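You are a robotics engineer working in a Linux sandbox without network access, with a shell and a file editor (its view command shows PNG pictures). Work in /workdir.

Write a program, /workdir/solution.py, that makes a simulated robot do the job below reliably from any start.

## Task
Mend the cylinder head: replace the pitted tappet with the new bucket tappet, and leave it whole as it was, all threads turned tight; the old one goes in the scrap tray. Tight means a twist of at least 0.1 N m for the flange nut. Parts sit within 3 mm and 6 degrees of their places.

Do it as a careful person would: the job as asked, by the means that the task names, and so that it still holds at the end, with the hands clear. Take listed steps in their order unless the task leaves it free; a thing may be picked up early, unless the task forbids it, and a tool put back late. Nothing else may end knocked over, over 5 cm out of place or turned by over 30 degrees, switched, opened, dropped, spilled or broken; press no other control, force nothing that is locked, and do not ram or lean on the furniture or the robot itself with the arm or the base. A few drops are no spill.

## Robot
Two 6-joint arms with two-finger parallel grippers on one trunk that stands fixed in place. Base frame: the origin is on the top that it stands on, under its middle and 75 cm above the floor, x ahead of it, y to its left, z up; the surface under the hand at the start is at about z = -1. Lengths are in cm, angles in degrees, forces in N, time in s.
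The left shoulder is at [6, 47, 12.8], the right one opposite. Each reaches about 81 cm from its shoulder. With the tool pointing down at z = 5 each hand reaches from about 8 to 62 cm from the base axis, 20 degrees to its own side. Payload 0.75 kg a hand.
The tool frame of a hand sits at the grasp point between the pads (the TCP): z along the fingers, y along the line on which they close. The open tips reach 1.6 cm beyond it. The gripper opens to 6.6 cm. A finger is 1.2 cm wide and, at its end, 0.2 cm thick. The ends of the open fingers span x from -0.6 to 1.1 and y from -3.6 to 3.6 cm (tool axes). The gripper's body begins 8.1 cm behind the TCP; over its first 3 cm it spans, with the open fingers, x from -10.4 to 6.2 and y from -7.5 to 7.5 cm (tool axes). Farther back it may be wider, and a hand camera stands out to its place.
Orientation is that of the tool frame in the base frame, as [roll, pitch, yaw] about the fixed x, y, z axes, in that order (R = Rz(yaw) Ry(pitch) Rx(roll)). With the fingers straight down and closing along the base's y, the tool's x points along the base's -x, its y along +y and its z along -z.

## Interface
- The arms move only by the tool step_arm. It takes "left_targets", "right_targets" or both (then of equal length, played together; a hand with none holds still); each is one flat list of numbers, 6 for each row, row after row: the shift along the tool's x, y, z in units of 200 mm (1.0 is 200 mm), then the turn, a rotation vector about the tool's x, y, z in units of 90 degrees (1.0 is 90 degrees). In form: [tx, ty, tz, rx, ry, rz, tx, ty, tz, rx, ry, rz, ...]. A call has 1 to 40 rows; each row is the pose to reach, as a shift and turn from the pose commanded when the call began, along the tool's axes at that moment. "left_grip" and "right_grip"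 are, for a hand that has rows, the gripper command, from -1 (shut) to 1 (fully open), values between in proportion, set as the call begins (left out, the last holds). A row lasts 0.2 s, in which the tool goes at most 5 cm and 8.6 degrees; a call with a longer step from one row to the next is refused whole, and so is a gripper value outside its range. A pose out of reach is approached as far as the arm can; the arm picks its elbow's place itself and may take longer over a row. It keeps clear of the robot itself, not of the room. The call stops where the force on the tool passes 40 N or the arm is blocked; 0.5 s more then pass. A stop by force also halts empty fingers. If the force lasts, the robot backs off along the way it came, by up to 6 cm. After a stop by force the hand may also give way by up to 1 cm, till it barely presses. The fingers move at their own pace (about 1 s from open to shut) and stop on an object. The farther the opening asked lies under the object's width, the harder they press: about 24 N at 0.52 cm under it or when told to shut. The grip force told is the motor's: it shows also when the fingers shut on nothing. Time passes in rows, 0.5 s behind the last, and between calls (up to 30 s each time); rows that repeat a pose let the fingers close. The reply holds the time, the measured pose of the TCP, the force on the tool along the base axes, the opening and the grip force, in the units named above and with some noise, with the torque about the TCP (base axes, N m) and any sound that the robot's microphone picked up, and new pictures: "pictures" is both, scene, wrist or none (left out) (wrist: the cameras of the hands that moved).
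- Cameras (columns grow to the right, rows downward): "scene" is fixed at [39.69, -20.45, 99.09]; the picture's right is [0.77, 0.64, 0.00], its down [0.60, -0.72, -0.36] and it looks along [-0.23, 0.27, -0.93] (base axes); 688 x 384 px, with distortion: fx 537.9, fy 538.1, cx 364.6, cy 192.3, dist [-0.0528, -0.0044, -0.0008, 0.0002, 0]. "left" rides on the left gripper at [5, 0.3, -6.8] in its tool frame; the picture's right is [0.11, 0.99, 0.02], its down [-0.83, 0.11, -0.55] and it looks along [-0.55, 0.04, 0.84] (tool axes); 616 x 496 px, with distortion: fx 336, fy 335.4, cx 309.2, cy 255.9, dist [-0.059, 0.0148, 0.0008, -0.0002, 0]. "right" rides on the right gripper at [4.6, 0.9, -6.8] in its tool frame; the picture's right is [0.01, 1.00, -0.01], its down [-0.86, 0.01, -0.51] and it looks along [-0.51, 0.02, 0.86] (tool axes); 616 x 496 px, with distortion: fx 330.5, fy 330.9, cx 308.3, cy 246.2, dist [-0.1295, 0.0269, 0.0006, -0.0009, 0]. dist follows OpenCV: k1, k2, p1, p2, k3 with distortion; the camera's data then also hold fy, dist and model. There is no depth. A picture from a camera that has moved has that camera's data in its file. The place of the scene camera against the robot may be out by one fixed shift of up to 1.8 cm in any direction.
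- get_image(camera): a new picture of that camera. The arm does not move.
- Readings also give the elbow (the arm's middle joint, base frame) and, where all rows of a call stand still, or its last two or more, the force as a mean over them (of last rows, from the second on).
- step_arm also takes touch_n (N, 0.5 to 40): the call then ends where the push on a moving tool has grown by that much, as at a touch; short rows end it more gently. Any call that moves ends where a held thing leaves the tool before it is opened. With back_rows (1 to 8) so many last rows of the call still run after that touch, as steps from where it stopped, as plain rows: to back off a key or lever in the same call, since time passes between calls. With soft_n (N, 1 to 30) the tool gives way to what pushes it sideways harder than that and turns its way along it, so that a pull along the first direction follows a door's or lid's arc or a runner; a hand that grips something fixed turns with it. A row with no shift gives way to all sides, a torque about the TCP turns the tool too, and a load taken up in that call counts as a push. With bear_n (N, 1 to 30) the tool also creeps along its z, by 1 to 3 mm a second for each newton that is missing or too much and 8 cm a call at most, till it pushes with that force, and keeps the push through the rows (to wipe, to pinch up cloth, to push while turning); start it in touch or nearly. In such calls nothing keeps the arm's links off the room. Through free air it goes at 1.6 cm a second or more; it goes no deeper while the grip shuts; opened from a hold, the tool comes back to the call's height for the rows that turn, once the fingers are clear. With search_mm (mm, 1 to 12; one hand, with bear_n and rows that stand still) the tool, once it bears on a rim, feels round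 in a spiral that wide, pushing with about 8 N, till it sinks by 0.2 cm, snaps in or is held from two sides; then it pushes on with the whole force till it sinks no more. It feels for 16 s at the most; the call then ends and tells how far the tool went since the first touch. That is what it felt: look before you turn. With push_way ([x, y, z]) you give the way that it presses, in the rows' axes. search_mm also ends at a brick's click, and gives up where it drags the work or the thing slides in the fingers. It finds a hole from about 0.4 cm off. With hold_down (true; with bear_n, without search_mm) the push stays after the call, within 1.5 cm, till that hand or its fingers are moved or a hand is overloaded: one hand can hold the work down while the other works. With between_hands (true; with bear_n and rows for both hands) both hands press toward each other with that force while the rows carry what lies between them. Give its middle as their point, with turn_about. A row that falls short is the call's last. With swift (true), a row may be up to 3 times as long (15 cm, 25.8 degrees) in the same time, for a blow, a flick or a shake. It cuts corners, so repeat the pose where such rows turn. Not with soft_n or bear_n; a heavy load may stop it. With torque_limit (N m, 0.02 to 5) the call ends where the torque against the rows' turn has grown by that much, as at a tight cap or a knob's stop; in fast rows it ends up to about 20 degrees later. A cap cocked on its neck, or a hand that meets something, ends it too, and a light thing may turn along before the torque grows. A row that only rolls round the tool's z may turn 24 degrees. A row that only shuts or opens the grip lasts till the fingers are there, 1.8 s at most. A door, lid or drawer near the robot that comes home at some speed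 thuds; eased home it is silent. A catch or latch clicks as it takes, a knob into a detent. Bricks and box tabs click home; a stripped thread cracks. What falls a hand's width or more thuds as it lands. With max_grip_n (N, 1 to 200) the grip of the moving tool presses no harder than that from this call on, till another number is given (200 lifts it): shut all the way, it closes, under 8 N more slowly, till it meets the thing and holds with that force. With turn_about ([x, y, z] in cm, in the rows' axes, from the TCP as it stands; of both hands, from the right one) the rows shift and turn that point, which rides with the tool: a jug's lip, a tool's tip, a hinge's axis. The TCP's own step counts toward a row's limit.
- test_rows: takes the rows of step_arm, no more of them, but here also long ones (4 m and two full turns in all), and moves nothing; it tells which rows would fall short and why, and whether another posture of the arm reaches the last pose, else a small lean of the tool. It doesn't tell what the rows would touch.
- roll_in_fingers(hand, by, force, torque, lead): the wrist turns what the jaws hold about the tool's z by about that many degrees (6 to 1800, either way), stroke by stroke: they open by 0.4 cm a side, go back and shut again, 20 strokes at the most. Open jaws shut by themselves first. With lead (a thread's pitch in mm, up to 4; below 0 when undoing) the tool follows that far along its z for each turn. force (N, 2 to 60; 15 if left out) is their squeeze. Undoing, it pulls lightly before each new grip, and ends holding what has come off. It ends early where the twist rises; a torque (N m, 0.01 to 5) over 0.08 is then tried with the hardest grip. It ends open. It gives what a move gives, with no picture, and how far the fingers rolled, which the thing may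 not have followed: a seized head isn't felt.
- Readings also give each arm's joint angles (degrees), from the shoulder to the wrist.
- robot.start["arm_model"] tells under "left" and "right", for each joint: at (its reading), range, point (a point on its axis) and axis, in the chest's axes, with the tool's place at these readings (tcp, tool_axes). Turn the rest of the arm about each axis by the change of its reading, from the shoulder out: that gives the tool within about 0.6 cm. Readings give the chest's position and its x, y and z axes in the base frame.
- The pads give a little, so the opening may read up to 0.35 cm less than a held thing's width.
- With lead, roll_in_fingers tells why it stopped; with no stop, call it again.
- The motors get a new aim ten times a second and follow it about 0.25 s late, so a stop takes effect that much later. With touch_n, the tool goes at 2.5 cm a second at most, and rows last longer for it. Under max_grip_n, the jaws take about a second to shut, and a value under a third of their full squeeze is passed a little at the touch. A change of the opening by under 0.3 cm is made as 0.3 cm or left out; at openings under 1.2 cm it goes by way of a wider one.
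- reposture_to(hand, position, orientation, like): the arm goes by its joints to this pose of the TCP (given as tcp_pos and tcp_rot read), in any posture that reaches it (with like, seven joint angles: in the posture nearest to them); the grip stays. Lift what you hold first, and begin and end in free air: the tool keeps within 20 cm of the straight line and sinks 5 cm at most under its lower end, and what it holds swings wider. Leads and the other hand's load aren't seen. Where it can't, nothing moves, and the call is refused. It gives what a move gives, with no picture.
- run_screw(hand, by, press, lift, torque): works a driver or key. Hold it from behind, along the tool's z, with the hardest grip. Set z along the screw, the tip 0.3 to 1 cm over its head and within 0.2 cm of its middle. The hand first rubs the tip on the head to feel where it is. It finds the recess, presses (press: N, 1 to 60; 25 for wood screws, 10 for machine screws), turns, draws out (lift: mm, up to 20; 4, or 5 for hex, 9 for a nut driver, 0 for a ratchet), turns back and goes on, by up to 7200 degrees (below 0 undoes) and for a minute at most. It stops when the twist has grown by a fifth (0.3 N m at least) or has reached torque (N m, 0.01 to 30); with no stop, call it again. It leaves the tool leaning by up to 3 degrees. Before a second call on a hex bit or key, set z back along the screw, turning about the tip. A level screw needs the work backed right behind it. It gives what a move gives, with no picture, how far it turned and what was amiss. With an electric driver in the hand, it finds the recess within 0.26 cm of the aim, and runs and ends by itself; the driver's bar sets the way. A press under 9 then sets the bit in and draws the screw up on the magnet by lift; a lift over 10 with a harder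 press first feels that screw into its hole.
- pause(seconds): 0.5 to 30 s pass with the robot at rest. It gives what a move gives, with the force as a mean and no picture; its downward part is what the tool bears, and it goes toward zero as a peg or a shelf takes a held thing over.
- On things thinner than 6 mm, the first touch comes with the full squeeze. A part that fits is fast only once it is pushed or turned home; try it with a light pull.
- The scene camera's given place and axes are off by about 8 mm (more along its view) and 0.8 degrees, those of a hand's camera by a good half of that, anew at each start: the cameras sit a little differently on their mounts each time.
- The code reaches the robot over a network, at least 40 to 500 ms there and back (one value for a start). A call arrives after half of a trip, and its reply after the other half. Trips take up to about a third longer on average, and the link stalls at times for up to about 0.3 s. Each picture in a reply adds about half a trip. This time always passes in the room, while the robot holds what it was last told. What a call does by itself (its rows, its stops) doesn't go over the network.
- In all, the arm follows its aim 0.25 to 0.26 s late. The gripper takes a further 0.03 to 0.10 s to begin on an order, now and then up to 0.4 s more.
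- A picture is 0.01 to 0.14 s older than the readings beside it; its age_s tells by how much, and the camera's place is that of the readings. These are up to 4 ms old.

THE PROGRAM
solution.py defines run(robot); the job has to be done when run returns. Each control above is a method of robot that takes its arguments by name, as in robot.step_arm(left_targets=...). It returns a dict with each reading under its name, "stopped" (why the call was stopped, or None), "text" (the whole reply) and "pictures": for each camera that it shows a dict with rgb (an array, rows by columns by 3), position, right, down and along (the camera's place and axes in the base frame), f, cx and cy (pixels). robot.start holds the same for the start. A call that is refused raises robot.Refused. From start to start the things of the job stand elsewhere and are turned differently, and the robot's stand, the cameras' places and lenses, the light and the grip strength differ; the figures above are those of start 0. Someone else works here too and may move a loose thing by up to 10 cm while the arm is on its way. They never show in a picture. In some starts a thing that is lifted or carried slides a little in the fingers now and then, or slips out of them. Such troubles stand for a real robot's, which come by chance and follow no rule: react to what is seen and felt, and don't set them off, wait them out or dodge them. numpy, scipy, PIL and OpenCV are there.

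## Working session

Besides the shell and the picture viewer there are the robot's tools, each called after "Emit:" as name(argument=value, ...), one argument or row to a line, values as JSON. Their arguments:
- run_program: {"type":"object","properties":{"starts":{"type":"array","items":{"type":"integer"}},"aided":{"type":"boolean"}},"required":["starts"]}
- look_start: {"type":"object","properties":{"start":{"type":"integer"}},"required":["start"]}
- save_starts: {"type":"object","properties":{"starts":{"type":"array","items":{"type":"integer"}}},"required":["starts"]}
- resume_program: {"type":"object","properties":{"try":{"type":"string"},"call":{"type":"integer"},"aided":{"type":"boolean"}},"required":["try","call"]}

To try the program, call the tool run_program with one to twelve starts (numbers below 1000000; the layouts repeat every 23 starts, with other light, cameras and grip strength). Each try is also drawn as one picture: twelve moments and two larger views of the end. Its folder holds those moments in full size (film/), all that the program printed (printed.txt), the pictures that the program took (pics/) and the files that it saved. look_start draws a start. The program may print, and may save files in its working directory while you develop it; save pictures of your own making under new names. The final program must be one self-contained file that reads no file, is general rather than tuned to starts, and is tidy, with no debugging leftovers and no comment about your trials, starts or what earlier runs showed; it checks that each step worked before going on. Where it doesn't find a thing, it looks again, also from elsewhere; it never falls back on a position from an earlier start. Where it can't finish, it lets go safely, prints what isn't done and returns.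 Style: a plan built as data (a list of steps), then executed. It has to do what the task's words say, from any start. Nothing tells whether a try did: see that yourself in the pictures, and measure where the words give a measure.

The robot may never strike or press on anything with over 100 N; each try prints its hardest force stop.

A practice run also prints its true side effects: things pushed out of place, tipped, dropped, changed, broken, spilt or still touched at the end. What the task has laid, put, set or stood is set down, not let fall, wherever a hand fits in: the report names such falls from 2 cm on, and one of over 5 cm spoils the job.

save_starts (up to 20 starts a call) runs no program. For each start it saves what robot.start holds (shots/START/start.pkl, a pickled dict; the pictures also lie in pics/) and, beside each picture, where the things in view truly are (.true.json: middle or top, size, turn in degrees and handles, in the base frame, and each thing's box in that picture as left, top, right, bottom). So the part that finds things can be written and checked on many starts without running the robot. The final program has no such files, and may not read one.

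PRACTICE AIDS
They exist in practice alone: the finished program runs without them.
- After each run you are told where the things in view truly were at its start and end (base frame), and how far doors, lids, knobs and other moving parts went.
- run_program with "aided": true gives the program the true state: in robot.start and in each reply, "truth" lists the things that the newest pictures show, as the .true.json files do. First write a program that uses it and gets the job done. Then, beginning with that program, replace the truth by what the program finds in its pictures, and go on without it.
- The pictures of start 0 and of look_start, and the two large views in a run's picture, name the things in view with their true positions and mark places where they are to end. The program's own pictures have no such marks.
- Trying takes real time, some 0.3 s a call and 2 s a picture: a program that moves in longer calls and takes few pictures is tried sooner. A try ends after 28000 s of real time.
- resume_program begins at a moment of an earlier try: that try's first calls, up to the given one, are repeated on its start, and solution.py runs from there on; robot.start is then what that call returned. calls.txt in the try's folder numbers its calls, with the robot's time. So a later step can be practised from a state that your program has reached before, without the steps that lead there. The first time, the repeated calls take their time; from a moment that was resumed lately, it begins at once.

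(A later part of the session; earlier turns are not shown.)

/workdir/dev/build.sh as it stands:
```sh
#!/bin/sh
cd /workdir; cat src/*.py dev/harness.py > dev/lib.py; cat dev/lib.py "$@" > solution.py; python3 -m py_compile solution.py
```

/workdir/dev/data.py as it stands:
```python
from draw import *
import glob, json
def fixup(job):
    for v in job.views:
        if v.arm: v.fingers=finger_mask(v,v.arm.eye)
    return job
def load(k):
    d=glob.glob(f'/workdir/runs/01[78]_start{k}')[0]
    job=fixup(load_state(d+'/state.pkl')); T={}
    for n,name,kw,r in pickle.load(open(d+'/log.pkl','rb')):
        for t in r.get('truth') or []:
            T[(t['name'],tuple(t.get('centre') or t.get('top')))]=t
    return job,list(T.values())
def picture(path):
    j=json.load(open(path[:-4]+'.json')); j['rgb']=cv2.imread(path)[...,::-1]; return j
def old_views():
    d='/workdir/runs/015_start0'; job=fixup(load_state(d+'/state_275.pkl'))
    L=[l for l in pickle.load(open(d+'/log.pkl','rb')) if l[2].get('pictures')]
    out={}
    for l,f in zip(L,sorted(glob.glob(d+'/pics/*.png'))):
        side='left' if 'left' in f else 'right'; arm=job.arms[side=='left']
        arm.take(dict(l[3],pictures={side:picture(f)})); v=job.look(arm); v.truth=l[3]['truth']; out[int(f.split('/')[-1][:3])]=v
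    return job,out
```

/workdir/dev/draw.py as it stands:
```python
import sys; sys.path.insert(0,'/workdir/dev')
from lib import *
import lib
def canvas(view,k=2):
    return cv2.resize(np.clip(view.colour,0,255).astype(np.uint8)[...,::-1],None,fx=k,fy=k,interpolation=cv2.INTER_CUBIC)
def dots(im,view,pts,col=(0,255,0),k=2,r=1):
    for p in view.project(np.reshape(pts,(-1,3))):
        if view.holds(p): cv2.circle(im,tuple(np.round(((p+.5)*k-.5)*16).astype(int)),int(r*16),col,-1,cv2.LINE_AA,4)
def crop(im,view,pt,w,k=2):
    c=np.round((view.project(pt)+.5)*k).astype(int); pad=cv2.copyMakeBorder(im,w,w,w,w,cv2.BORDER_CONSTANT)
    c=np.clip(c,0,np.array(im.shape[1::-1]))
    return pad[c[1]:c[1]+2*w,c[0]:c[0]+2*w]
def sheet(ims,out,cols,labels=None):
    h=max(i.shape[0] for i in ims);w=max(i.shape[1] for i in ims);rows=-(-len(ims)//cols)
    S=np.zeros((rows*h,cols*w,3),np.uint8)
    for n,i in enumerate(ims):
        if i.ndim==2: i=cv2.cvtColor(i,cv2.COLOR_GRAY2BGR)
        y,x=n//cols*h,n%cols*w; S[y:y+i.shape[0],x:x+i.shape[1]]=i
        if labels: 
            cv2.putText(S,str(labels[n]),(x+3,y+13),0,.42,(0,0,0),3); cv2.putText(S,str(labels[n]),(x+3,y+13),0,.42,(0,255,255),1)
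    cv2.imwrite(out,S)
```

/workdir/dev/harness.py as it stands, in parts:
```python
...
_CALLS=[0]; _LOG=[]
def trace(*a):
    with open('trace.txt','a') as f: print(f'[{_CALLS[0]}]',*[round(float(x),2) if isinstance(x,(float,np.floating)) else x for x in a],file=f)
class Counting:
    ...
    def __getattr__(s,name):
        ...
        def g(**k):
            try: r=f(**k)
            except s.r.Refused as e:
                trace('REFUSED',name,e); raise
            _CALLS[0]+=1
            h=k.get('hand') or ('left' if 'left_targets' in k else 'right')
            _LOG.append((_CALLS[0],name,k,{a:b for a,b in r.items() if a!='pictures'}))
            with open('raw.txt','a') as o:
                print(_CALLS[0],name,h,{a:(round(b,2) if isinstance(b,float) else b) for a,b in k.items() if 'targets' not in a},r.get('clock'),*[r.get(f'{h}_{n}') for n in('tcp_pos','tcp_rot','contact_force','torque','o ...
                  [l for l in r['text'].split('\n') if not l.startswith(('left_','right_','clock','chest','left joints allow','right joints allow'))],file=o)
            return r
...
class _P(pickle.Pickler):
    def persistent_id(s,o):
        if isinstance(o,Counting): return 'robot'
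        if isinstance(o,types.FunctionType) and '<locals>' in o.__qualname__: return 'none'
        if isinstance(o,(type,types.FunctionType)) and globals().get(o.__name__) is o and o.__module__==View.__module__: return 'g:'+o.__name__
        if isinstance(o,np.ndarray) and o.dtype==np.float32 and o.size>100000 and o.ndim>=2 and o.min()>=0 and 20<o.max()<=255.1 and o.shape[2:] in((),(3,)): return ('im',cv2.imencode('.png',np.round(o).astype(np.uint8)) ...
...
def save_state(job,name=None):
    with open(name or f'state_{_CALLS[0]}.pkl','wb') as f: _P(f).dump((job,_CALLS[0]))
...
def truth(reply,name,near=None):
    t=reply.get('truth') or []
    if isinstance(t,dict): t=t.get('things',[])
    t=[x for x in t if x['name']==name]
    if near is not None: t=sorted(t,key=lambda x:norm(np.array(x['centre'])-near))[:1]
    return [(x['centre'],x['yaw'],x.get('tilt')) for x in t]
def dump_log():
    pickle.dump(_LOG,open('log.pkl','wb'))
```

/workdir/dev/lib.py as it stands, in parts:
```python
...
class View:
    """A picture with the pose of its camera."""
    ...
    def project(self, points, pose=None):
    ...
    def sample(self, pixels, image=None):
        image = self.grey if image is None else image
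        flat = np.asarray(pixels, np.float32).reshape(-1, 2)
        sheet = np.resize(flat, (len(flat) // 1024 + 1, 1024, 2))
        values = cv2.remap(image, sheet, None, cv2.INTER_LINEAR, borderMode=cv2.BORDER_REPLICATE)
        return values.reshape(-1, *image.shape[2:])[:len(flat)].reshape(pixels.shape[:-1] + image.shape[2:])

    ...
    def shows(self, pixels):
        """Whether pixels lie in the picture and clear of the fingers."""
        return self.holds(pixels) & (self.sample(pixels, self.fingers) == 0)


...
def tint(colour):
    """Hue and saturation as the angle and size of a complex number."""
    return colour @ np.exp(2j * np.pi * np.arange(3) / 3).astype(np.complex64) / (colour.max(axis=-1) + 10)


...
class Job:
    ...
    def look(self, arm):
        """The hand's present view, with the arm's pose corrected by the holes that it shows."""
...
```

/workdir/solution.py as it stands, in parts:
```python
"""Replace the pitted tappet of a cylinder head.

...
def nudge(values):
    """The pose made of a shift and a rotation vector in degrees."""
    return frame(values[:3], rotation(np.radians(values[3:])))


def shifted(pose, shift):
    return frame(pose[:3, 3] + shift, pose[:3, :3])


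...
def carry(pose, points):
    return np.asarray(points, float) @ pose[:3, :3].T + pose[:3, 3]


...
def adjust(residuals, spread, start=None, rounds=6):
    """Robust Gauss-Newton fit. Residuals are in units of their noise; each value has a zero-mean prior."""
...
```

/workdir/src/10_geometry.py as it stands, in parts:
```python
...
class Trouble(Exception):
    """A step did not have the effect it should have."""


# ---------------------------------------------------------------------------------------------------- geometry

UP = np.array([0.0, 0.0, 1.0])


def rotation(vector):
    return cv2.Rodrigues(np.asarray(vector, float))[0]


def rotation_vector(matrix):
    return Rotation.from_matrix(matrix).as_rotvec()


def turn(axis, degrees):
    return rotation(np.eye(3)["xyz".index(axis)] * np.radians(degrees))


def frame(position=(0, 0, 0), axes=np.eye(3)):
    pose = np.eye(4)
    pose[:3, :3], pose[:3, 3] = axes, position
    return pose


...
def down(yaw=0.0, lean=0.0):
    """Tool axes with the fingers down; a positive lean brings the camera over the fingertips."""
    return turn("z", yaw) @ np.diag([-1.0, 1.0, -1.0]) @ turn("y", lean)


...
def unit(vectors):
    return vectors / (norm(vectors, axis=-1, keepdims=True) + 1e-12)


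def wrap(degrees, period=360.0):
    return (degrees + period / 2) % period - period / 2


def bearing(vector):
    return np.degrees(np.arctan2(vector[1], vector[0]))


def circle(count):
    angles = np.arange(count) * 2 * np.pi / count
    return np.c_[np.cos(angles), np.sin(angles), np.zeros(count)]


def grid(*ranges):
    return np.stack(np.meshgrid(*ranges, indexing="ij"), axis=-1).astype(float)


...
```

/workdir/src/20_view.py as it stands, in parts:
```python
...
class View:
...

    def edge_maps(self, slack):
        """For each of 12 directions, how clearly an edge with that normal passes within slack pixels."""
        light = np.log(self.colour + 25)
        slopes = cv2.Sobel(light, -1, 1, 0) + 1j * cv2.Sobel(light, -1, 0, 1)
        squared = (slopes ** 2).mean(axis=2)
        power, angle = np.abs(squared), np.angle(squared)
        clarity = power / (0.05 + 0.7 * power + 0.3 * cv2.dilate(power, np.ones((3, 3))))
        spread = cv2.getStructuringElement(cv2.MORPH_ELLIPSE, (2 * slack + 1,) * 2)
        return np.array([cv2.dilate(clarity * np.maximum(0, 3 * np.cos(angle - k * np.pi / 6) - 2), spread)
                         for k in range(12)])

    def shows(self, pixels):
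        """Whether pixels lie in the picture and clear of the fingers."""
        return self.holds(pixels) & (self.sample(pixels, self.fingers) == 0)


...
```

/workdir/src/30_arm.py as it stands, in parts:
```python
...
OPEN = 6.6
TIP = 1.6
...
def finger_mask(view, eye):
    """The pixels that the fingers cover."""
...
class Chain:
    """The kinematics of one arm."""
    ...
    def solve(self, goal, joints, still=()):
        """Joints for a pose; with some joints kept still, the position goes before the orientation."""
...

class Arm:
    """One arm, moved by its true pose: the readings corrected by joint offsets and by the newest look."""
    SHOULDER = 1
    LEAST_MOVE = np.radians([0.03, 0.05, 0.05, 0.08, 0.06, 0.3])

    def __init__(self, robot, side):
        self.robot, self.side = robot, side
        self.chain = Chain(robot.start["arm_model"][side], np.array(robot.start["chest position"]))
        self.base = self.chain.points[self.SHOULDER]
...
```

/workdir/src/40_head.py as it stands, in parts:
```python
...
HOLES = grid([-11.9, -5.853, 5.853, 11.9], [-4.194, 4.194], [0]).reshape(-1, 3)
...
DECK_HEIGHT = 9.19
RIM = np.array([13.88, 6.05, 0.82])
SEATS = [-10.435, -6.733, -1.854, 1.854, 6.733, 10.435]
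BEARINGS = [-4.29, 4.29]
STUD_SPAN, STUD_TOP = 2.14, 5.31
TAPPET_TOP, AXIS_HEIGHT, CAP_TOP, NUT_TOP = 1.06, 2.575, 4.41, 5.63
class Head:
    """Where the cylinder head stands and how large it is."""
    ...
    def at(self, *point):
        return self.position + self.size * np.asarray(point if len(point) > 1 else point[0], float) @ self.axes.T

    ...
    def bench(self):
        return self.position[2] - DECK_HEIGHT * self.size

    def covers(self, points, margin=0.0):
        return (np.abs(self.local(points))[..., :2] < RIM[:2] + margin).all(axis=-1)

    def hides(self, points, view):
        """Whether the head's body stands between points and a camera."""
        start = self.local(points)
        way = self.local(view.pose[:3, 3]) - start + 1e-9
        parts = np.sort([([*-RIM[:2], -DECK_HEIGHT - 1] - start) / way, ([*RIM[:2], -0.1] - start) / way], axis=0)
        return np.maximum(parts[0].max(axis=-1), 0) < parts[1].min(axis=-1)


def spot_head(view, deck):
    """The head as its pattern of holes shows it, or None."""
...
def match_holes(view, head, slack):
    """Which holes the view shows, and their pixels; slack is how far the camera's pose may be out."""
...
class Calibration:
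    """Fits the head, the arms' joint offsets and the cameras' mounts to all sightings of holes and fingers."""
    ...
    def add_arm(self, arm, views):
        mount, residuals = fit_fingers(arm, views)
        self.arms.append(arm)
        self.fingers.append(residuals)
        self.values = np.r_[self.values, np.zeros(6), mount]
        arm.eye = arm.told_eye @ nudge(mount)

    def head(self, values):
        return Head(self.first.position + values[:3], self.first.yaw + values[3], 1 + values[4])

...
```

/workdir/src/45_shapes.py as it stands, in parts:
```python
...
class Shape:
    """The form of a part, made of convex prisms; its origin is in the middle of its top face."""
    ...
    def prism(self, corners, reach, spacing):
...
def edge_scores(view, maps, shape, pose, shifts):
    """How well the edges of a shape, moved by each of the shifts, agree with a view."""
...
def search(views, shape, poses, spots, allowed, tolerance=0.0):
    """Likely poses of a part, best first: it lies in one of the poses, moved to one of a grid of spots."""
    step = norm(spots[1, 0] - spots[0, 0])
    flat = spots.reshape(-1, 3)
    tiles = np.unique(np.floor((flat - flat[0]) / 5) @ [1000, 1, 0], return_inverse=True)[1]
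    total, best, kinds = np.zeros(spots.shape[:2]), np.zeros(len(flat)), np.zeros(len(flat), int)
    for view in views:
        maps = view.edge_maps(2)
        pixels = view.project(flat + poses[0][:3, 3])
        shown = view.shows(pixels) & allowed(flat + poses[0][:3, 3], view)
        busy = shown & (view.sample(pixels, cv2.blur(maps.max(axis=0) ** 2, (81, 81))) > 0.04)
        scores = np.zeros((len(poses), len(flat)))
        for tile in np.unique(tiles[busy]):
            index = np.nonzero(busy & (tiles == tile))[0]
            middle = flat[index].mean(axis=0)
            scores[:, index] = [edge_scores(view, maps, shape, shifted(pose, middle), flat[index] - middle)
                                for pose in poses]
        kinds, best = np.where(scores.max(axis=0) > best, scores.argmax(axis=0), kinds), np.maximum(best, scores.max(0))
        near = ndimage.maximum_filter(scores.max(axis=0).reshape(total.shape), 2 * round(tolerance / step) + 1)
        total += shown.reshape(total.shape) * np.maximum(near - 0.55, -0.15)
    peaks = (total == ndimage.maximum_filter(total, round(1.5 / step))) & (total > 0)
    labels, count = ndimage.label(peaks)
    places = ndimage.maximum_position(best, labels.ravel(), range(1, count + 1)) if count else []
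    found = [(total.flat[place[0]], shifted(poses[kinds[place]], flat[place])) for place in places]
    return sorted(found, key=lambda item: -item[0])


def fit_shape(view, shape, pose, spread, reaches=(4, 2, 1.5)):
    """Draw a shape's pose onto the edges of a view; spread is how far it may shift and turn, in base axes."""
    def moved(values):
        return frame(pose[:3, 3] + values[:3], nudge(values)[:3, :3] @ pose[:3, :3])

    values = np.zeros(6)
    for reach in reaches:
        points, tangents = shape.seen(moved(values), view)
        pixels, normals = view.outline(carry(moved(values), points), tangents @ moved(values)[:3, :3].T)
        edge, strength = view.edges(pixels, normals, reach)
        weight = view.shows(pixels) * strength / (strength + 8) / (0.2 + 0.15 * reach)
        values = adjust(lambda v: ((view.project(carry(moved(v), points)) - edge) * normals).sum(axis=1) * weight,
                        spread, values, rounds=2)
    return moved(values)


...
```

```bash
cd /workdir && python3 - <<'E'
p='src/30_arm.py'; s=open(p).read()
i=s.index("class Arm:")
s=s[:i].rstrip()+'''

    def strain(self, poses):
        """How near poses bring the arm to its limits: 0 at ease, 1 at a limit."""
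        shoulder, elbow, wrist = self.points[[1, 2, 4]]
        fingers, closing = poses[:, :3, 2], poses[:, :3, 1]
        reach = poses[:, :3, 3] - norm(self.tool[:3, 3] - wrist) * fingers - shoulder
        stretch = norm(reach, axis=1) / (norm(elbow - shoulder) + norm(wrist - elbow))
        slope = np.arcsin(unit(reach)[:, 2:]) - np.arccos(np.minimum(stretch, 1))[:, None]
        forearm = np.cos(slope) * unit(reach * FLAT) + np.sin(slope) * UP
        hinge = unit(np.cross(forearm, fingers))
        bend, roll = between(forearm, fingers), between(hinge, closing)
        twist = between(hinge, unit(np.cross(UP, reach)))
        return np.max([0 * bend, (stretch - 0.88) / 0.105, (bend - 105) / 19, (35 - bend) / 25, (roll - 140) / 30,
                       (twist - 50) / 70, (22 - norm(reach * FLAT, axis=1)) / 10], axis=0) ** 4


class Arm:
    """One arm, moved by its true pose: the readings corrected by joint offsets and by the newest look."""
    SHOULDER = 1
    LEAST_MOVE = np.radians([0.03, 0.05, 0.05, 0.08, 0.06, 0.3])

    def __init__(self, robot, side):
        self.robot, self.side = robot, side
        self.chain = Chain(robot.start["arm_model"][side], np.array(robot.start["chest position"]))
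        self.base = self.chain.points[self.SHOULDER]
        self.sign = np.sign(self.base[1])
        self.play = np.radians([0.14, 1.05, 0.42, 0.15, 0.2, 0.17])
        self.wound = np.zeros(6)
        self.bias, self.fix = np.zeros(6), np.eye(4)
        self.eye = self.told_eye = self.view = None
        self.load = self.in_hand = self.held_width = None
        self.take(robot.start)

    @property
    def pose(self):
        return self.fix @ self.chain.pose(self.joints + self.bias)

    @property
    def position(self):
        return self.pose[:3, 3]

    @property
    def yaw(self):
        return yaw_of(self.pose)

    def reading(self, name):
        return np.array(self.reply[f"{self.side}_{name}"])

    def take(self, reply):
        self.reply = reply
        read = frame(self.reading("tcp_pos"), Rotation.from_euler("xyz", self.reading("tcp_rot"), True).as_matrix())
        self.joints = self.chain.solve(read, np.radians(self.reading("joint angles")[Chain.USED]))
        self.opening = float(self.reading("opening"))
        self.view = View(reply["pictures"][self.side]) if self.side in (reply.get("pictures") or {}) else None
        if self.view:
            if self.eye is None:
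                self.eye = self.told_eye = inv(read) @ self.view.pose
            self.view.arm, self.view.joints, self.view.opening = self, self.joints, self.opening
            self.place_view(self.view, self.fix)
        if self.load:
            self.load.pose = self.pose @ self.in_hand
            if self.opening < self.held_width - 0.7:
                part, self.load = self.load, None
                part.state = LOST
                raise Trouble(f"the {part.name} slipped out of the fingers")
        return reply

    def place_view(self, view, fix=np.eye(4)):
        view.tool = fix @ self.chain.pose(view.joints + self.bias)
        view.pose, view.fingers = view.tool @ self.eye, finger_mask(view, self.eye)

    def joints_for(self, goal, near=None, still=()):
        near = self.joints if near is None else near
        return self.chain.solve(inv(self.fix) @ goal, near + self.bias, still) - self.bias

    def send(self, steps, grip=None, look=False, **options):
        rows = [np.r_[step[:3, 3] / 20, np.degrees(rotation_vector(step[:3, :3])) / 90] for step in steps]
        options[f"{self.side}_targets"] = [round(float(value), 6) for value in np.ravel(rows)]
        if grip is not None:
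            options[f"{self.side}_grip"] = float(np.clip(2 * grip / OPEN - 1, -1, 1))
        if look:
            options["pictures"] = "wrist"
        return self.take(self.robot.step_arm(**options))

    def stay(self, rows=1, **options):
        before = self.joints
        reply = self.send([np.eye(4)] * rows, **options)
        self.wound = self.wound + before - self.joints
        return reply

    def follow(self, poses, still=(), pressing=False, **options):
        """Go through poses, a row for each, leading each joint by the play that its friction leaves."""
        while len(poses) > 38:
            reply, poses = self.follow(poses[:30], grip=options.get("grip")), poses[30:]
            if reply["stopped"]:
                return reply
        first, count = self.joints, len(poses)
        joints, wound, aims = first, self.wound, []
        for pose in poses:
            change = self.joints_for(pose, joints, still) - joints
            moving = np.abs(change) * count > self.LEAST_MOVE
            wound = np.where(moving, np.sign(change) * self.play, np.clip(wound, -self.play / 2, self.play / 2))
            if count > 1 and not aims:
                aims.append(self.chain.pose(joints + wound))
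            joints = joints + change
            aims.append(self.chain.pose(joints + wound))
        reply = self.send(inv(self.chain.pose(first + self.wound)) @ np.array(aims + aims[-1:]), **options)
        left = joints + wound - self.joints
        moved = moving & ((np.abs(self.joints - first) > np.radians(0.1)) | (count > 3))
        if "commanded pose is now the measured" in (reply["stopped"] or ""):
            self.wound = np.zeros(6)
        elif pressing and not reply["stopped"]:
            self.wound = left
        else:
            if count <= 2 and not reply["stopped"]:
                reversed_now = moved & (np.sign(wound) * self.wound < -0.2 * self.play)
                learnt = np.clip(left * np.sign(wound), 0.3 * self.play, 1.7 * self.play + 0.002)
                self.play = np.where(reversed_now, 0.85 * self.play + 0.15 * learnt, self.play)
            self.wound = np.where(moved, np.sign(wound) * self.play, np.clip(left, -self.play, self.play))
        return reply

    def move(self, goal, pace=3.0, **options):
        """Go straight to a pose; the shoulder, which has the most play, takes no part in a slight move."""
        slight = (abs(self.joints_for(goal) - self.joints)[self.SHOULDER] < np.radians(0.45)
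                  and norm(goal[:3, 3] - self.position) < 5)
        return self.follow(straight(self.pose, goal, pace), (self.SHOULDER,) if slight else (), **options)

    def arc(self, goal, height, pull):
        """Poses on a level way round the shoulder, drawn in by pull at its middle, that never overwinds the wrist."""
        ends = []
        for pose in (self.pose, goal):
            reach = (pose[:3, 3] - self.base) * FLAT
            heading = wrap(bearing(reach) + 45 * self.sign) - 45 * self.sign
            axes = turn("z", -heading) @ pose[:3, :3]
            tilt = np.degrees(rotation_vector(axes @ down(yaw_of(axes)).T))
            ends.append(np.r_[heading, norm(reach), yaw_of(axes), tilt])
        change = np.abs(ends[1] - ends[0])
        length = np.hypot(np.radians(change[0]) * max(end[1] for end in ends), change[1] + 3 * pull)
        count = int(max(length / 3, (abs((ends[1] - ends[0])[[0, 2]].sum()) + norm(change[3:])) / 6)) + 2
        poses = []
        for part in np.linspace(0, 1, count):
            heading, radius, yaw, *tilt = ends[0] + part * (ends[1] - ends[0])
            poses.append(frame(self.base * FLAT, turn("z", heading))
                         @ frame([radius - pull * np.sin(np.pi * part), 0, height], rotation(np.radians(tilt)) @ down(yaw)))
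        return poses

    def spin(self, degrees, rise=0.0, pace=23.9, **options):
        """Set the grip, then roll about the tool's axis, anticlockwise as seen from above."""
        parts = np.linspace(0, 1, int(np.ceil(abs(degrees) / pace)) + 1)
        steps = [frame([0, 0, -rise * part], turn("z", -degrees * part)) for part in parts]
        aim = self.chain.pose(self.joints + self.wound) @ steps[-1]
        reply = self.send(steps, **options)
        self.wound = np.clip(self.chain.solve(aim, self.joints) - self.joints, -self.play, self.play)
        return reply

    def settle(self, goal, within=0.06, height=0.2, tries=6):
        """Repeat a short move until the tool rests close enough to the goal."""
        for _ in range(tries):
            miss = goal[:3, 3] - self.position
            if norm(miss[:2]) < within and abs(miss[2]) < height and askew(goal, self.pose) < 0.6 + 10 * within:
                break
            self.move(goal)


'''
open(p,'w').write(s)
p='src/10_geometry.py'; s=open(p).read()
s=s.replace('''UP = np.array([0.0, 0.0, 1.0])
''','''UP = np.array([0.0, 0.0, 1.0])
FLAT = np.array([1.0, 1.0, 0.0])
''').replace('''def circle(count):''','''def yaw_of(pose):
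    return wrap(bearing(pose[:3, 1]) - 90)


def between(a, b):
    """The angle between unit vectors."""
    return np.degrees(np.arccos(np.clip((a * b).sum(axis=-1), -1, 1)))


def askew(a, b):
    return np.degrees(norm(rotation_vector(a[:3, :3] @ b[:3, :3].T)))


def straight(start, goal, pace=3.0):
    """Poses in even steps on the straight way to a goal."""
    shift, twist = goal[:3, 3] - start[:3, 3], rotation_vector(goal[:3, :3] @ start[:3, :3].T)
    count = int(max(norm(shift) / pace, askew(start, goal) / 6)) + 1
    return [frame(start[:3, 3] + part * shift, rotation(part * twist) @ start[:3, :3])
            for part in np.linspace(0, 1, count + 1)[1:]]


def circle(count):''').replace('''    """A step did not have the effect it should have."""
''','''    """A step did not have the effect it should have."""


FITTED, HELD, LOOSE, LOST = "fitted", "held", "loose", "lost"
''')
open(p,'w').write(s)
E
cat > src/50_bench.py <<'E'
# ---------------------------------------------------------------------------------------------------- the bench

TRAY = np.array([6.1, 4.8, 2.4])
TRAY_FLOOR = 0.4
# The head's fixed features as upright blocks: middle, half length, half width, rounding, top.
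HEAD_BLOCKS = np.array([(0, 0, 13.9, 6.05, 0.5, 0)]
                       + [(0, y, 13.5, 0, 0.4, RIM[2]) for y in (-5.65, 5.65)]
                       + [(x, 0, 0, 5.65, 0.4, RIM[2]) for x in (-13.47, 13.47)]
                       + [(x, 0, 0.82, 2.96, 0, 2.68) for x in BEARINGS]
                       + [(x, y, 0, 0, 0.4, STUD_TOP) for x in BEARINGS for y in (-STUD_SPAN, STUD_SPAN)])


def tint(colour):
    """Hue and saturation as the angle and size of a complex number."""
    return colour @ np.exp(2j * np.pi * np.arange(3) / 3).astype(np.complex64) / (colour.max(axis=-1) + 10)


def hand_points(opening):
    """Points on a hand, in tool axes."""
    points = []
    for back in (0, 0.8, 1.6, 2.6, 3.6, 4.8, 6, 7.5, 9):
        across = np.linspace(-0.15 - 0.35 * min(back, 5.5), 0.85 + 0.2 * min(back, 5.5), 3)
        outward = opening / 2 + np.linspace(0, 0.17 + 0.45 * back, 3)
        points.append(grid(across, np.r_[outward, -outward], [TIP - back]))
    points.append(grid([-3.5, 0, 3.5], np.linspace(-7.5, 7.5, 7), [-8.1, -11]))
    points.append(grid([-10.4, -8, -5.5], [-2.6, 0, 2.6], [-8.1, -11.5, -15]))
    points.append(grid([4, 6.2], [-1.5, 0.3, 2.1], [-6.2, -9]))
    points += [4 * circle(8) - back * UP for back in (15, 20)]
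    return np.vstack([part.reshape(-1, 3) for part in points])


def block_distance(points, block):
    beyond = np.abs(points[..., :2] - block[:2]) - block[2:4]
    aside = norm(np.maximum(beyond, 0), axis=-1) + np.minimum(beyond.max(axis=-1), 0) - block[4]
    above = points[..., 2] - block[5]
    return np.hypot(np.maximum(aside, 0), np.maximum(above, 0)) + np.minimum(np.maximum(aside, above), 0)


def rod_distance(points, start, end, radius):
    way = np.subtract(end, start)
    part = np.clip((points - start) @ way / (way @ way), 0, 1)
    return norm(points - start - part[..., None] * way, axis=-1) - radius


class Bench:
    """A map of the bench in cells of 1 cm: where it is bare, and how tall things elsewhere can be at the most."""

    def __init__(self, head, views):
        self.head = head
        self.cells = grid(np.arange(-30, 61), np.arange(-65, 66), [head.bench])[:, :, 0]
        self.tallest, self.votes = np.full(self.cells.shape[:2], 28.0), np.zeros(self.cells.shape[:2])
        self.balance, self.wood = {}, {}
        for arm in {view.arm for view in views}:
            self.learn_colours(arm, [view for view in views if view.arm is arm])
        for view in views:
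            self.add(view)

    def shown(self, points, view):
        return view.shows(view.project(points)) & ~self.head.hides(points, view)

    def learn_colours(self, arm, views):
        """A camera's white balance from the head's grey rim, and the commonest clear colour around the head."""
        def colours(points):
            return np.vstack([view.sample(view.project(points[self.shown(points, view)]), view.colour) for view in views])

        rim = colours(self.head.at(grid(np.arange(-12, 12.1, 0.5), [-5.65, 5.65], [RIM[2]]).reshape(-1, 3))) + 1
        rim = rim[rim.max(axis=1) <= max(245, np.percentile(rim.max(axis=1), 25))]
        self.balance[arm] = np.median(rim.mean(axis=1, keepdims=True) / rim, axis=0)
        around = grid(np.arange(-26, 26.1, 0.5), np.arange(-18, 18.1, 0.5), [-DECK_HEIGHT]).reshape(-1, 3)
        tints = tint(colours(self.head.at(around)) * self.balance[arm])
        tints = tints[(np.abs(tints) > 0.15) & (np.angle(tints) > 0.15)]
        tints = tints[::len(tints) // 1500 + 1]
        near = np.abs(tints[:, None] - tints) < 0.07
        self.wood[arm] = tints[near[near.sum(axis=1).argmax()]].mean()

    def tints(self, view):
        return tint(cv2.GaussianBlur(view.colour, (0, 0), 1.0) * self.balance[view.arm])

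    def bare_pixels(self, view):
        ratio = self.tints(view) / self.wood[view.arm]
        glare = view.colour.max(axis=2) > 245
        return ((np.angle(ratio) > -0.22) & (np.angle(ratio) < 0.25 + 0.3 * glare) & (np.abs(ratio) > 0.62)
                & (np.abs(ratio) < 1.45) & (view.grey > 30)).astype(np.uint8)

    def add(self, view, weight=1.0):
        """Every ray that ends on bare bench has passed through free air."""
        bare, eye = self.bare_pixels(view), view.pose[:3, 3]
        steep = self.shown(self.cells, view) * np.maximum(0, unit(eye - self.cells)[..., 2] - 0.4) ** 3
        self.votes += weight * steep * (2.0 * view.sample(view.project(self.cells), bare) - 1)
        bare = cv2.erode(bare, np.ones((7, 7)))
        for height in np.arange(0, eye[2] - self.head.bench - 2, 1.5):
            points = self.cells + height * UP
            ends = eye + (points - eye) * (eye[2] - self.head.bench) / (eye[2] - points[..., 2:])
            free = self.shown(ends, view) & (view.sample(view.project(ends), bare) > 0)
            self.tallest[free] = np.minimum(self.tallest[free], height)

    def read(self, field, points):
        index = np.moveaxis((points - self.cells[0, 0])[..., :2], -1, 0)
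        return ndimage.map_coordinates(field, index, order=1, mode="nearest")

    def room(self, points):
        """How far points are from anything but bare bench, and from the bench's edge or something large."""
        bare = self.votes > 0
        large = ndimage.binary_opening(~bare & ~self.head.covers(self.cells, 3), np.ones((11, 11)))
        return [self.read(ndimage.distance_transform_edt(free), points) for free in (bare, ~large)]

    def openness(self, points):
        """The share of bare bench around points."""
        return self.read(ndimage.uniform_filter((self.votes > 0).astype(float), 9), points)

    def doubt(self, points):
        """How deep points lie in space that no camera has seen to be free, apart from around the head and the mast."""
        known = self.head.covers(self.cells, 4) | (norm(self.cells[..., :2] - [-2, 0], axis=-1) < 10)
        tallest = np.where(known, np.minimum(self.tallest, 3), ndimage.median_filter(self.tallest, 3))
        height = self.read(tallest, points)
        return np.maximum(0, height - np.maximum(points[..., 2] - self.head.bench, 0))

    def distance(self, points):
        """How far points are from the head, the mast and the bench."""
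        local = self.head.local(points)
        return np.min([self.head.size * block_distance(local, block) for block in HEAD_BLOCKS]
                      + [block_distance(points, np.array([0, 0, 0, 0, 5.7, 8.5])),
                         rod_distance(points, [0, 0, 10], [-17, 0, 55], 3.3), points[..., 2] - self.head.bench], axis=0)

    def find_tray(self, views):
        """The middle of the red tray's floor, or None."""
        cells = grid(np.arange(-25, 55, 0.5), np.arange(-55, 55, 0.5), [self.head.bench])[:, :, 0]
        votes, seen = np.zeros(cells.shape[:2]), np.zeros(cells.shape[:2])
        for view in views:
            tints, wood = self.tints(view), self.wood[view.arm]
            red = ((tints.real > 0.45) & (np.abs(tints - 0.68) < 0.8 * np.abs(tints - wood))).astype(np.uint8)
            levels = np.array([cells + TRAY_FLOOR * UP, cells + TRAY[2] * UP])
            shown = self.shown(levels, view).all(axis=0)
            votes += shown * (1.5 * view.sample(view.project(levels), red).all(axis=0) - 0.5)
            seen += shown
        evidence = np.clip(2 * votes / np.maximum(seen, 1), -1, 1)
        offsets = grid(np.arange(-8, 8.1, 0.5), np.arange(-8, 8.1, 0.5), [0])[:, :, 0]
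        boxes = [(np.abs(offsets @ turn("z", yaw)) <= TRAY).all(axis=-1) for yaw in range(0, 180, 10)]
        match = np.max([cv2.filter2D(evidence, -1, box / box.sum()) for box in boxes], axis=0)
        return cells[match > match.max() - 0.01].mean(axis=0) + TRAY_FLOOR * UP if match.max() > 0.3 else None


E
dev/build.sh; cat > /tmp/a.py <<'E'
import sys; sys.path.insert(0,'/workdir/dev')
from data import *
ims=[]
for k in range(23):
    job,T=load(k); h=job.head; s=h.size; t0=time.time()
    B=Bench(h,job.views); t1=time.time(); tr=B.find_tray(job.views)
    tray=[t for t in T if t['name']=='red scrap tray'][0]
    print(k,round(t1-t0,1),round(time.time()-t1,1),[f'{np.degrees(np.angle(w)):3.0f}/{abs(w):.2f}' for w in B.wood.values()],tr[:2]-tray['centre'][:2],tray['size'])
    d=B.doubt(B.cells); im=np.dstack([255-d*9]*3).astype(np.uint8); r,e=B.room(B.cells); im[B.votes>0,0]=150; im[(r>3)&(e>6)]=(120,255,120); im[h.covers(B.cells)]=(200,100,0)
    im=cv2.resize(im,None,fx=2.3,fy=2.3,interpolation=0)
    for t in T:
        if t['name'] in('cylinder head leaflet','camshaft rest','red scrap tray'):
            P=np.array(t['centre'])+(np.array([[1,1,0],[-1,1,0],[-1,-1,0],[1,-1,0]])*t['size']/2)@turn('z',t['yaw']).T
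            cv2.polylines(im,[np.round((P-B.cells[0,0]+.5)[:,1::-1]*2.3).astype(np.int32)],True,(0,0,255))
    ims.append(im[::-1,::-1].copy())
sheet(ims,'/workdir/view/a.png',6,list(range(23)))
E
cd /tmp && python3 a.py
```

```text
0 3.5 1.1 [' 36/0.39', ' 41/0.41'] [-0.1  0. ] [12.1, 9.6, 2.5]
1 3.4 1.1 [' 20/0.28', ' 18/0.25'] [-0.2  -0.15] [13.0, 9.4, 2.4]
2 3.2 1.1 [' 21/0.37', ' 24/0.34'] [0.73 0.07] [12.9, 9.7, 2.4]
3 3.3 1.1 [' 40/0.34', ' 40/0.39'] [-0.7  -0.35] [12.7, 9.5, 2.4]
4 3.6 1.2 [' 34/0.39', ' 36/0.40'] [0.3 0.4] [12.1, 10.0, 2.5]
5 3.7 1.1 [' 26/0.29', ' 27/0.28'] [0.15 0.4 ] [12.9, 9.3, 2.3]
6 3.2 1.1 [' 24/0.35', ' 22/0.34'] [ 0.4 -0.2] [12.3, 9.3, 2.4]
7 3.3 1.0 [' 41/0.32', ' 41/0.30'] [ 0.5 -0.2] [12.4, 9.7, 2.5]
8 3.2 1.1 [' 23/0.33', ' 20/0.31'] [-0.7  0.5] [12.3, 9.8, 2.5]
9 3.2 1.1 [' 35/0.40', ' 35/0.45'] [-0.7 -0.1] [12.9, 9.5, 2.3]
10 3.1 1.1 [' 32/0.32', ' 30/0.34'] [0.65 0.3 ] [12.6, 9.8, 2.3]
11 3.5 1.2 [' 41/0.35', ' 43/0.40'] [-0.1  0.3] [12.4, 9.4, 2.5]
12 3.1 1.1 [' 26/0.29', ' 28/0.27'] [ 0.3 -0.1] [12.6, 9.5, 2.5]
13 3.5 1.1 [' 43/0.50', ' 41/0.48'] [ 0.1 -0.2] [12.0, 9.4, 2.4]
14 3.4 1.1 [' 24/0.29', ' 21/0.24'] [-0.35  0.1 ] [12.2, 9.3, 2.4]
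15 3.0 1.0 [' 43/0.33', ' 40/0.31'] [ 0.15 -0.15] [12.5, 9.9, 2.4]
16 3.5 1.1 [' 40/0.46', ' 41/0.46'] [-0.1  0.1] [12.0, 9.4, 2.4]
17 3.2 1.1 [' 34/0.34', ' 33/0.34'] [-0.4 -0.1] [12.7, 9.5, 2.3]
18 3.3 1.1 [' 27/0.37', ' 27/0.34'] [-0.15  0.  ] [12.9, 9.8, 2.4]
19 3.4 1.0 [' 33/0.31', ' 33/0.33'] [0.5  0.25] [12.9, 9.8, 2.4]
20 3.1 1.1 [' 37/0.33', ' 35/0.32'] [0.3 0.3] [12.2, 9.7, 2.3]
21 3.2 1.1 [' 23/0.39', ' 27/0.41'] [0.05 0.4 ] [12.7, 10.0, 2.4]
22 3.3 1.1 [' 18/0.30', ' 24/0.30'] [-0.35  0.3 ] [12.1, 9.7, 2.3]
```

View /workdir/view/a.png

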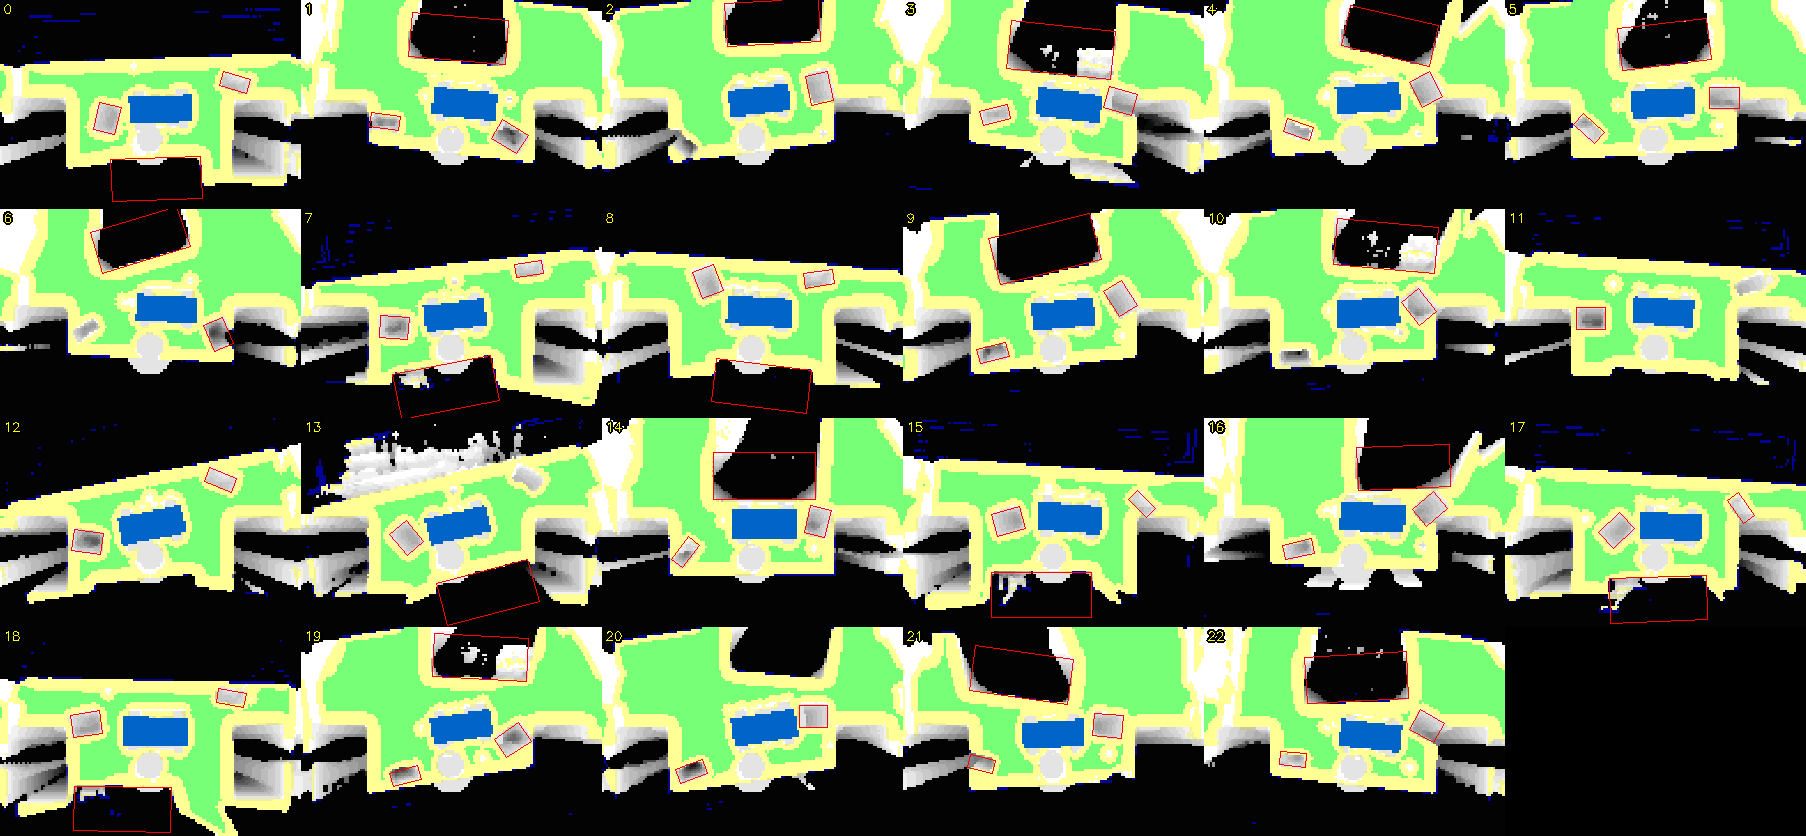

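```bash
cd /workdir && python3 - <<'E'
p='src/50_bench.py'; s=open(p).read()
old=s[s.index("    def add(self, view"):s.index("    def read(self")]
s=s.replace(old,'''    def vote(self, view, weight=1.0):
        steep = self.shown(self.cells, view) * np.maximum(0, unit(view.pose[:3, 3] - self.cells)[..., 2] - 0.4) ** 3
        self.votes += weight * steep * (2.0 * view.sample(view.project(self.cells), self.bare_pixels(view)) - 1)

    @property
    def bare(self):
        patches = ndimage.label(ndimage.binary_opening(self.votes > 0, np.ones((3, 3))))[0]
        return (np.bincount(patches.ravel())[patches] > 250) & (patches > 0)

    def carve(self, view):
        """Every ray that ends on bare bench has passed through free air."""
        bare, eye = cv2.erode(self.bare_pixels(view), np.ones((5, 5))), view.pose[:3, 3]
        for height in np.arange(0, eye[2] - self.head.bench - 2, 1.5):
            ends = eye + (self.cells + height * UP - eye) / (1 - height / (eye[2] - self.head.bench))
            free = self.shown(ends, view) & (view.sample(view.project(ends), bare) > 0) & (self.read(self.bare, ends) > 0)
            self.tallest[free] = np.minimum(self.tallest[free], height)

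''')
s=s.replace('''        for view in views:
            self.add(view)
''','''        for view in views:
            self.vote(view)
        for view in views:
            self.carve(view)
''').replace("map_coordinates(field,","map_coordinates(field.astype(float),").replace("        bare = self.votes > 0\n","        bare = self.bare\n").replace("(self.votes > 0).astype(float), 9)","self.bare.astype(float), 11)")
open(p,'w').write(s)

p='src/45_shapes.py'; s=open(p).read()
s=s.replace('''        maps = view.edge_maps(2)
        pixels = view.project(flat''','''        distance = view.pose[2, 3] - flat[0, 2]
        maps = view.edge_maps(int(np.clip(0.7 * step * view.focal[0] / distance, 2, 4)))
        pixels = view.project(flat''')
s=s.replace('''def fit_shape(view, shape, pose, spread, reaches=(4, 2, 1.5)):
    """Draw a shape's pose onto the edges of a view; spread is how far it may shift and turn, in base axes."""
    def moved(values):
        return frame(pose[:3, 3] + values[:3], nudge(values)[:3, :3] @ pose[:3, :3])

    values = np.zeros(6)
    for reach in reaches:''','''def fit_shape(view, shape, pose, spread, axes=np.eye(3)):
    """Draw a pose onto a view's edges and tell how well it agrees; spread is how far it may shift and turn."""
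    def moved(values):
        return pivot @ nudge(values) @ inv(pivot) @ pose

    pivot, values = frame(pose[:3, 3], axes), np.zeros(6)
    for reach in (4, 2, 1.5):''')
s=s.replace('''    return moved(values)
''','''    return moved(values), edge_scores(view, view.edge_maps(1), shape, moved(values), np.zeros((1, 3)))[0]


def best_match(view, shape, poses, shifts, penalty=0.0):
    """The one of all poses, each moved by each shift, that agrees best with a view."""
    maps = view.edge_maps(3)
    scores = np.array([edge_scores(view, maps, shape, pose, shifts) for pose in poses]) - penalty
    pose, shift = np.unravel_index(scores.argmax(), scores.shape)
    return shifted(poses[pose], shifts[shift])
''')
s+='''@dataclass(frozen=True)
class Kind:
    """How parts of one kind are built and handled."""
    form: object
    block: tuple    # half length, half width, rounding and top of an upright block round it
    height: float   # of its origin above the bench
    period: int     # the turn after which it is gripped alike
    width: float    # between the fingers
    opening: float  # of the fingers as they come down beside it
    depth: float    # of the fingertips under its origin
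    aside: float    # of its origin along the tool's x
    entry: float    # how far above its place it first meets the head


NUT = Kind(nut_shape, (0, 0, 0.85, 0), 1.22, 60, 1.28, 2.5, 0.7, 0.0, 0.9)
CAP = Kind(cap_shape, (0.82, 2.96, 0, 0), 1.73, 180, 5.92, OPEN, 1.2, 0.3, 2.63)
TAPPET = Kind(tappet_shape, (0, 0, 1.45, 0), 2.53, 15, 2.9, 4.1, 0.78, 0.3, 1.47)
SHAFT = Kind(shaft_shape, (13.8, 0, 2.0, 2.2), 1.6, 180, 2.12, 4.4, 0.8, 0.3, 1.0)


class Part:
    """A loose part: where it belongs and where it was last known to be."""

    def __init__(self, name, kind, size, home):
        self.name, self.kind, self.size, self.shape = name, kind, size, kind.form(size)
        self.home = self.pose = home
        self.state = FITTED
        self.home_hold = None

    @property
    def position(self):
        return self.pose[:3, 3]

    @property
    def height(self):
        return self.kind.height * self.size

    @property
    def round(self):
        return self.kind.period < 180

    def holds(self, leans):
        """Poses of the tool that grip the upright part, in the part's axes, and their leans."""
        holds = [(down(yaw, lean), TIP - self.kind.depth + 0.004 * abs(lean), lean)
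                 for lean in leans for yaw in range(0, 360, self.kind.period)]
        return (np.array([frame(-axes @ [self.kind.aside, 0, along], axes) for axes, along, _ in holds]),
                np.array([lean for _, _, lean in holds]))

    def fitting_holds(self):
        """The holds with which it can be put in its place."""
        yaws = range(0, 360, self.kind.period) if self.round else [0]
        return np.array([frame(axes=turn("z", yaw)) @ self.home_hold for yaw in yaws])

    def distance(self, points):
        local = (points - self.position) @ turn("z", yaw_of(self.pose))
        return block_distance(local, self.size * np.r_[0, 0, self.kind.block])


'''
open(p,'w').write(s)

p='src/20_view.py'; s=open(p).read()
old=s[s.index("    def edge_maps"):s.index("    def shows")]
s=s.replace(old,old)
open(p,'w').write(s)
E
cat > src/60_job.py <<'E'
# ---------------------------------------------------------------------------------------------------- getting about

class Workplace:
    """What is known of the bench, and how the hands see it and get about over it."""

    def __init__(self, robot):
        self.arms = [Arm(robot, "right"), Arm(robot, "left")]
        self.head = self.bench = self.calibration = self.busy = None
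        self.views, self.parts = [], {}

    @staticmethod
    def home(arm):
        return frame([24, 36 * arm.sign, 28], down())

    def look(self, arm):
        """The hand's present view, with the arm's pose corrected by the holes that it shows."""
        if arm.view is None:
            arm.stay(look=True)
        view, arm.fix = arm.view, np.eye(4)
        arm.place_view(view)
        seen, pixels = match_holes(view, self.head, 0.8) if self.head.covers(arm.position, 2) else ([], [])
        if len(seen):
            holes, tool = self.head.at(HOLES[seen]), view.tool
            change = adjust(lambda v: (view.project(holes, tool @ nudge(v) @ arm.eye) - pixels).ravel() / 0.25,
                            [0.08] * 3 + [0.12] * 3, rounds=2)
            arm.fix = tool @ nudge(change) @ inv(tool)
            arm.place_view(view, arm.fix)
            trace("  look", arm.side, seen, change)
        trace_view(view)
        return view

    def glance(self, arm, pose):
        arm.move(pose, look=True)
        self.views.append(arm.view)
        return arm.view

    def find_head(self, arm):
        for x, y, yaw in ((17, 5, 0), (15, 0, 0), (22, 8, 20), (14, 12, -20), (25, 2, 0), (12, 4, 0)):
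            head = spot_head(self.glance(arm, frame([x, y * arm.sign, 26], down(yaw * arm.sign, 12))), DECK_HEIGHT - 0.5)
            if head:
                return head
        raise Trouble("the cylinder head was not found")

    def calibrate(self, arm):
        """Look over an arm's side of the bench, then at the head from all sides."""
        for x, y, lean in ((24, 27, 22), (14, 25, 22), (4, 25, 22), (16, 18, 12)):
            self.glance(arm, frame([x, y * arm.sign, 29], down(0, lean)))
        rough = self.find_head(arm)
        self.calibration = self.calibration or Calibration(rough)
        self.calibration.sightings.append((arm.view, *match_holes(arm.view, rough, 2.0)))
        self.calibration.add_arm(arm, [view for view in self.views if view.arm is arm])
        self.head = self.calibration.solve()
        for along, across, height, yaw in ((4, 3, 12, 0), (3, 0, 14, 80), (3, 1, 13, 35), (0, 1, 13, -35),
                                           (1, 0, 14, -80), (9, 2, 11, 0)):
            spot = self.head.position + [across, along * arm.sign, height]
            reach = (spot - arm.base) * FLAT
            view = self.glance(arm, frame(spot - unit(reach) * max(0, norm(reach) - 50), down(yaw * arm.sign)))
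            self.calibration.sightings.append((view, *match_holes(view, self.head, 1.6)))
            self.head = self.calibration.solve()
        arm.move(frame(arm.position + 4 * UP, down()))
        arm.move(self.home(arm))
        for view in self.views:
            view.arm.place_view(view)

    def hand_cloud(self, arm, poses, opening):
        points = hand_points(opening)
        wanted = 0.15 + 0.08 * (TIP - points[:, 2])
        if arm.load:
            load = carry(arm.in_hand, arm.load.shape.points[::len(arm.load.shape.points) // 60])
            points, wanted = np.r_[points, load], np.r_[wanted, np.full(len(load), -0.3)]
        return np.einsum("nij,kj->nki", poses[:, :3, :3], points) + poses[:, None, :3, 3], wanted

    def risks(self, arm, poses, opening, margin=0.0, spare=None):
        """For each pose, the risk from known things (1 at a touch or a limit of the arm) and from unseen ones."""
        points, wanted = self.hand_cloud(arm, poses, opening)
        gaps = [self.bench.distance(points)]
        gaps += [part.distance(points) for part in self.parts.values()
                 if part not in (spare, arm.load) and part.state != LOST]
        for other in self.arms:
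            gaps.append(rod_distance(points, other.base * FLAT, other.base, 7.5))
            if other is not arm:
                gaps.append(rod_distance(points, *carry(other.pose, [[0, 0, -9], [0, 0, -20]]), 10))
        checked = wanted + margin > 0
        near = np.maximum(0, 1 - np.min(gaps, axis=0)[:, checked] / (wanted + margin)[checked]).max(axis=1)
        unseen = np.minimum(self.bench.doubt(points) / 4, 1)
        return arm.chain.strain(poses) + near ** 2, 0.4 * unseen.mean(axis=1) + 0.12 * unseen.max(axis=1)

    def cheapest(self, arm, poses, opening, extra=0.0, margin=0.0, spare=None):
        """The least cost among poses, made of their risks and an extra cost, and which pose has it."""
        extra = np.broadcast_to(extra, len(poses))
        least = extra + arm.chain.strain(poses)
        order, best = np.argsort(least), (np.inf, 0)
        for batch in np.array_split(order, len(order) // 100 + 1):
            if least[batch[0]] >= best[0]:
                break
            costs = extra[batch] + sum(self.risks(arm, poses[batch], opening, margin, spare))
            best = min(best, (costs.min(), batch[costs.argmin()]))
        return best

    def route(self, arm, goal, opening):
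        """The lowest clear way to a pose: up, round the shoulder, down."""
        start, best = arm.pose, (np.inf, [])
        if norm((goal - start)[:2, 3]) < 0.7 and askew(goal, start) < 6:
            return straight(start, goal, 2.0)
        floor = max(start[2, 3], goal[2, 3])
        for effort, rise, pull in sorted((0.008 * rise + 0.004 * pull, rise, pull)
                                         for rise in (0, 1.5, 3, 5, 7.5, 10, 13, 16, 20) for pull in (0, 5, 10, 16)):
            if effort >= best[0]:
                break
            level = arm.arc(goal, floor + rise, pull)
            up, descent = straight(start, level[0], 2.0)[:-1], straight(level[-1], goal, 2.0)
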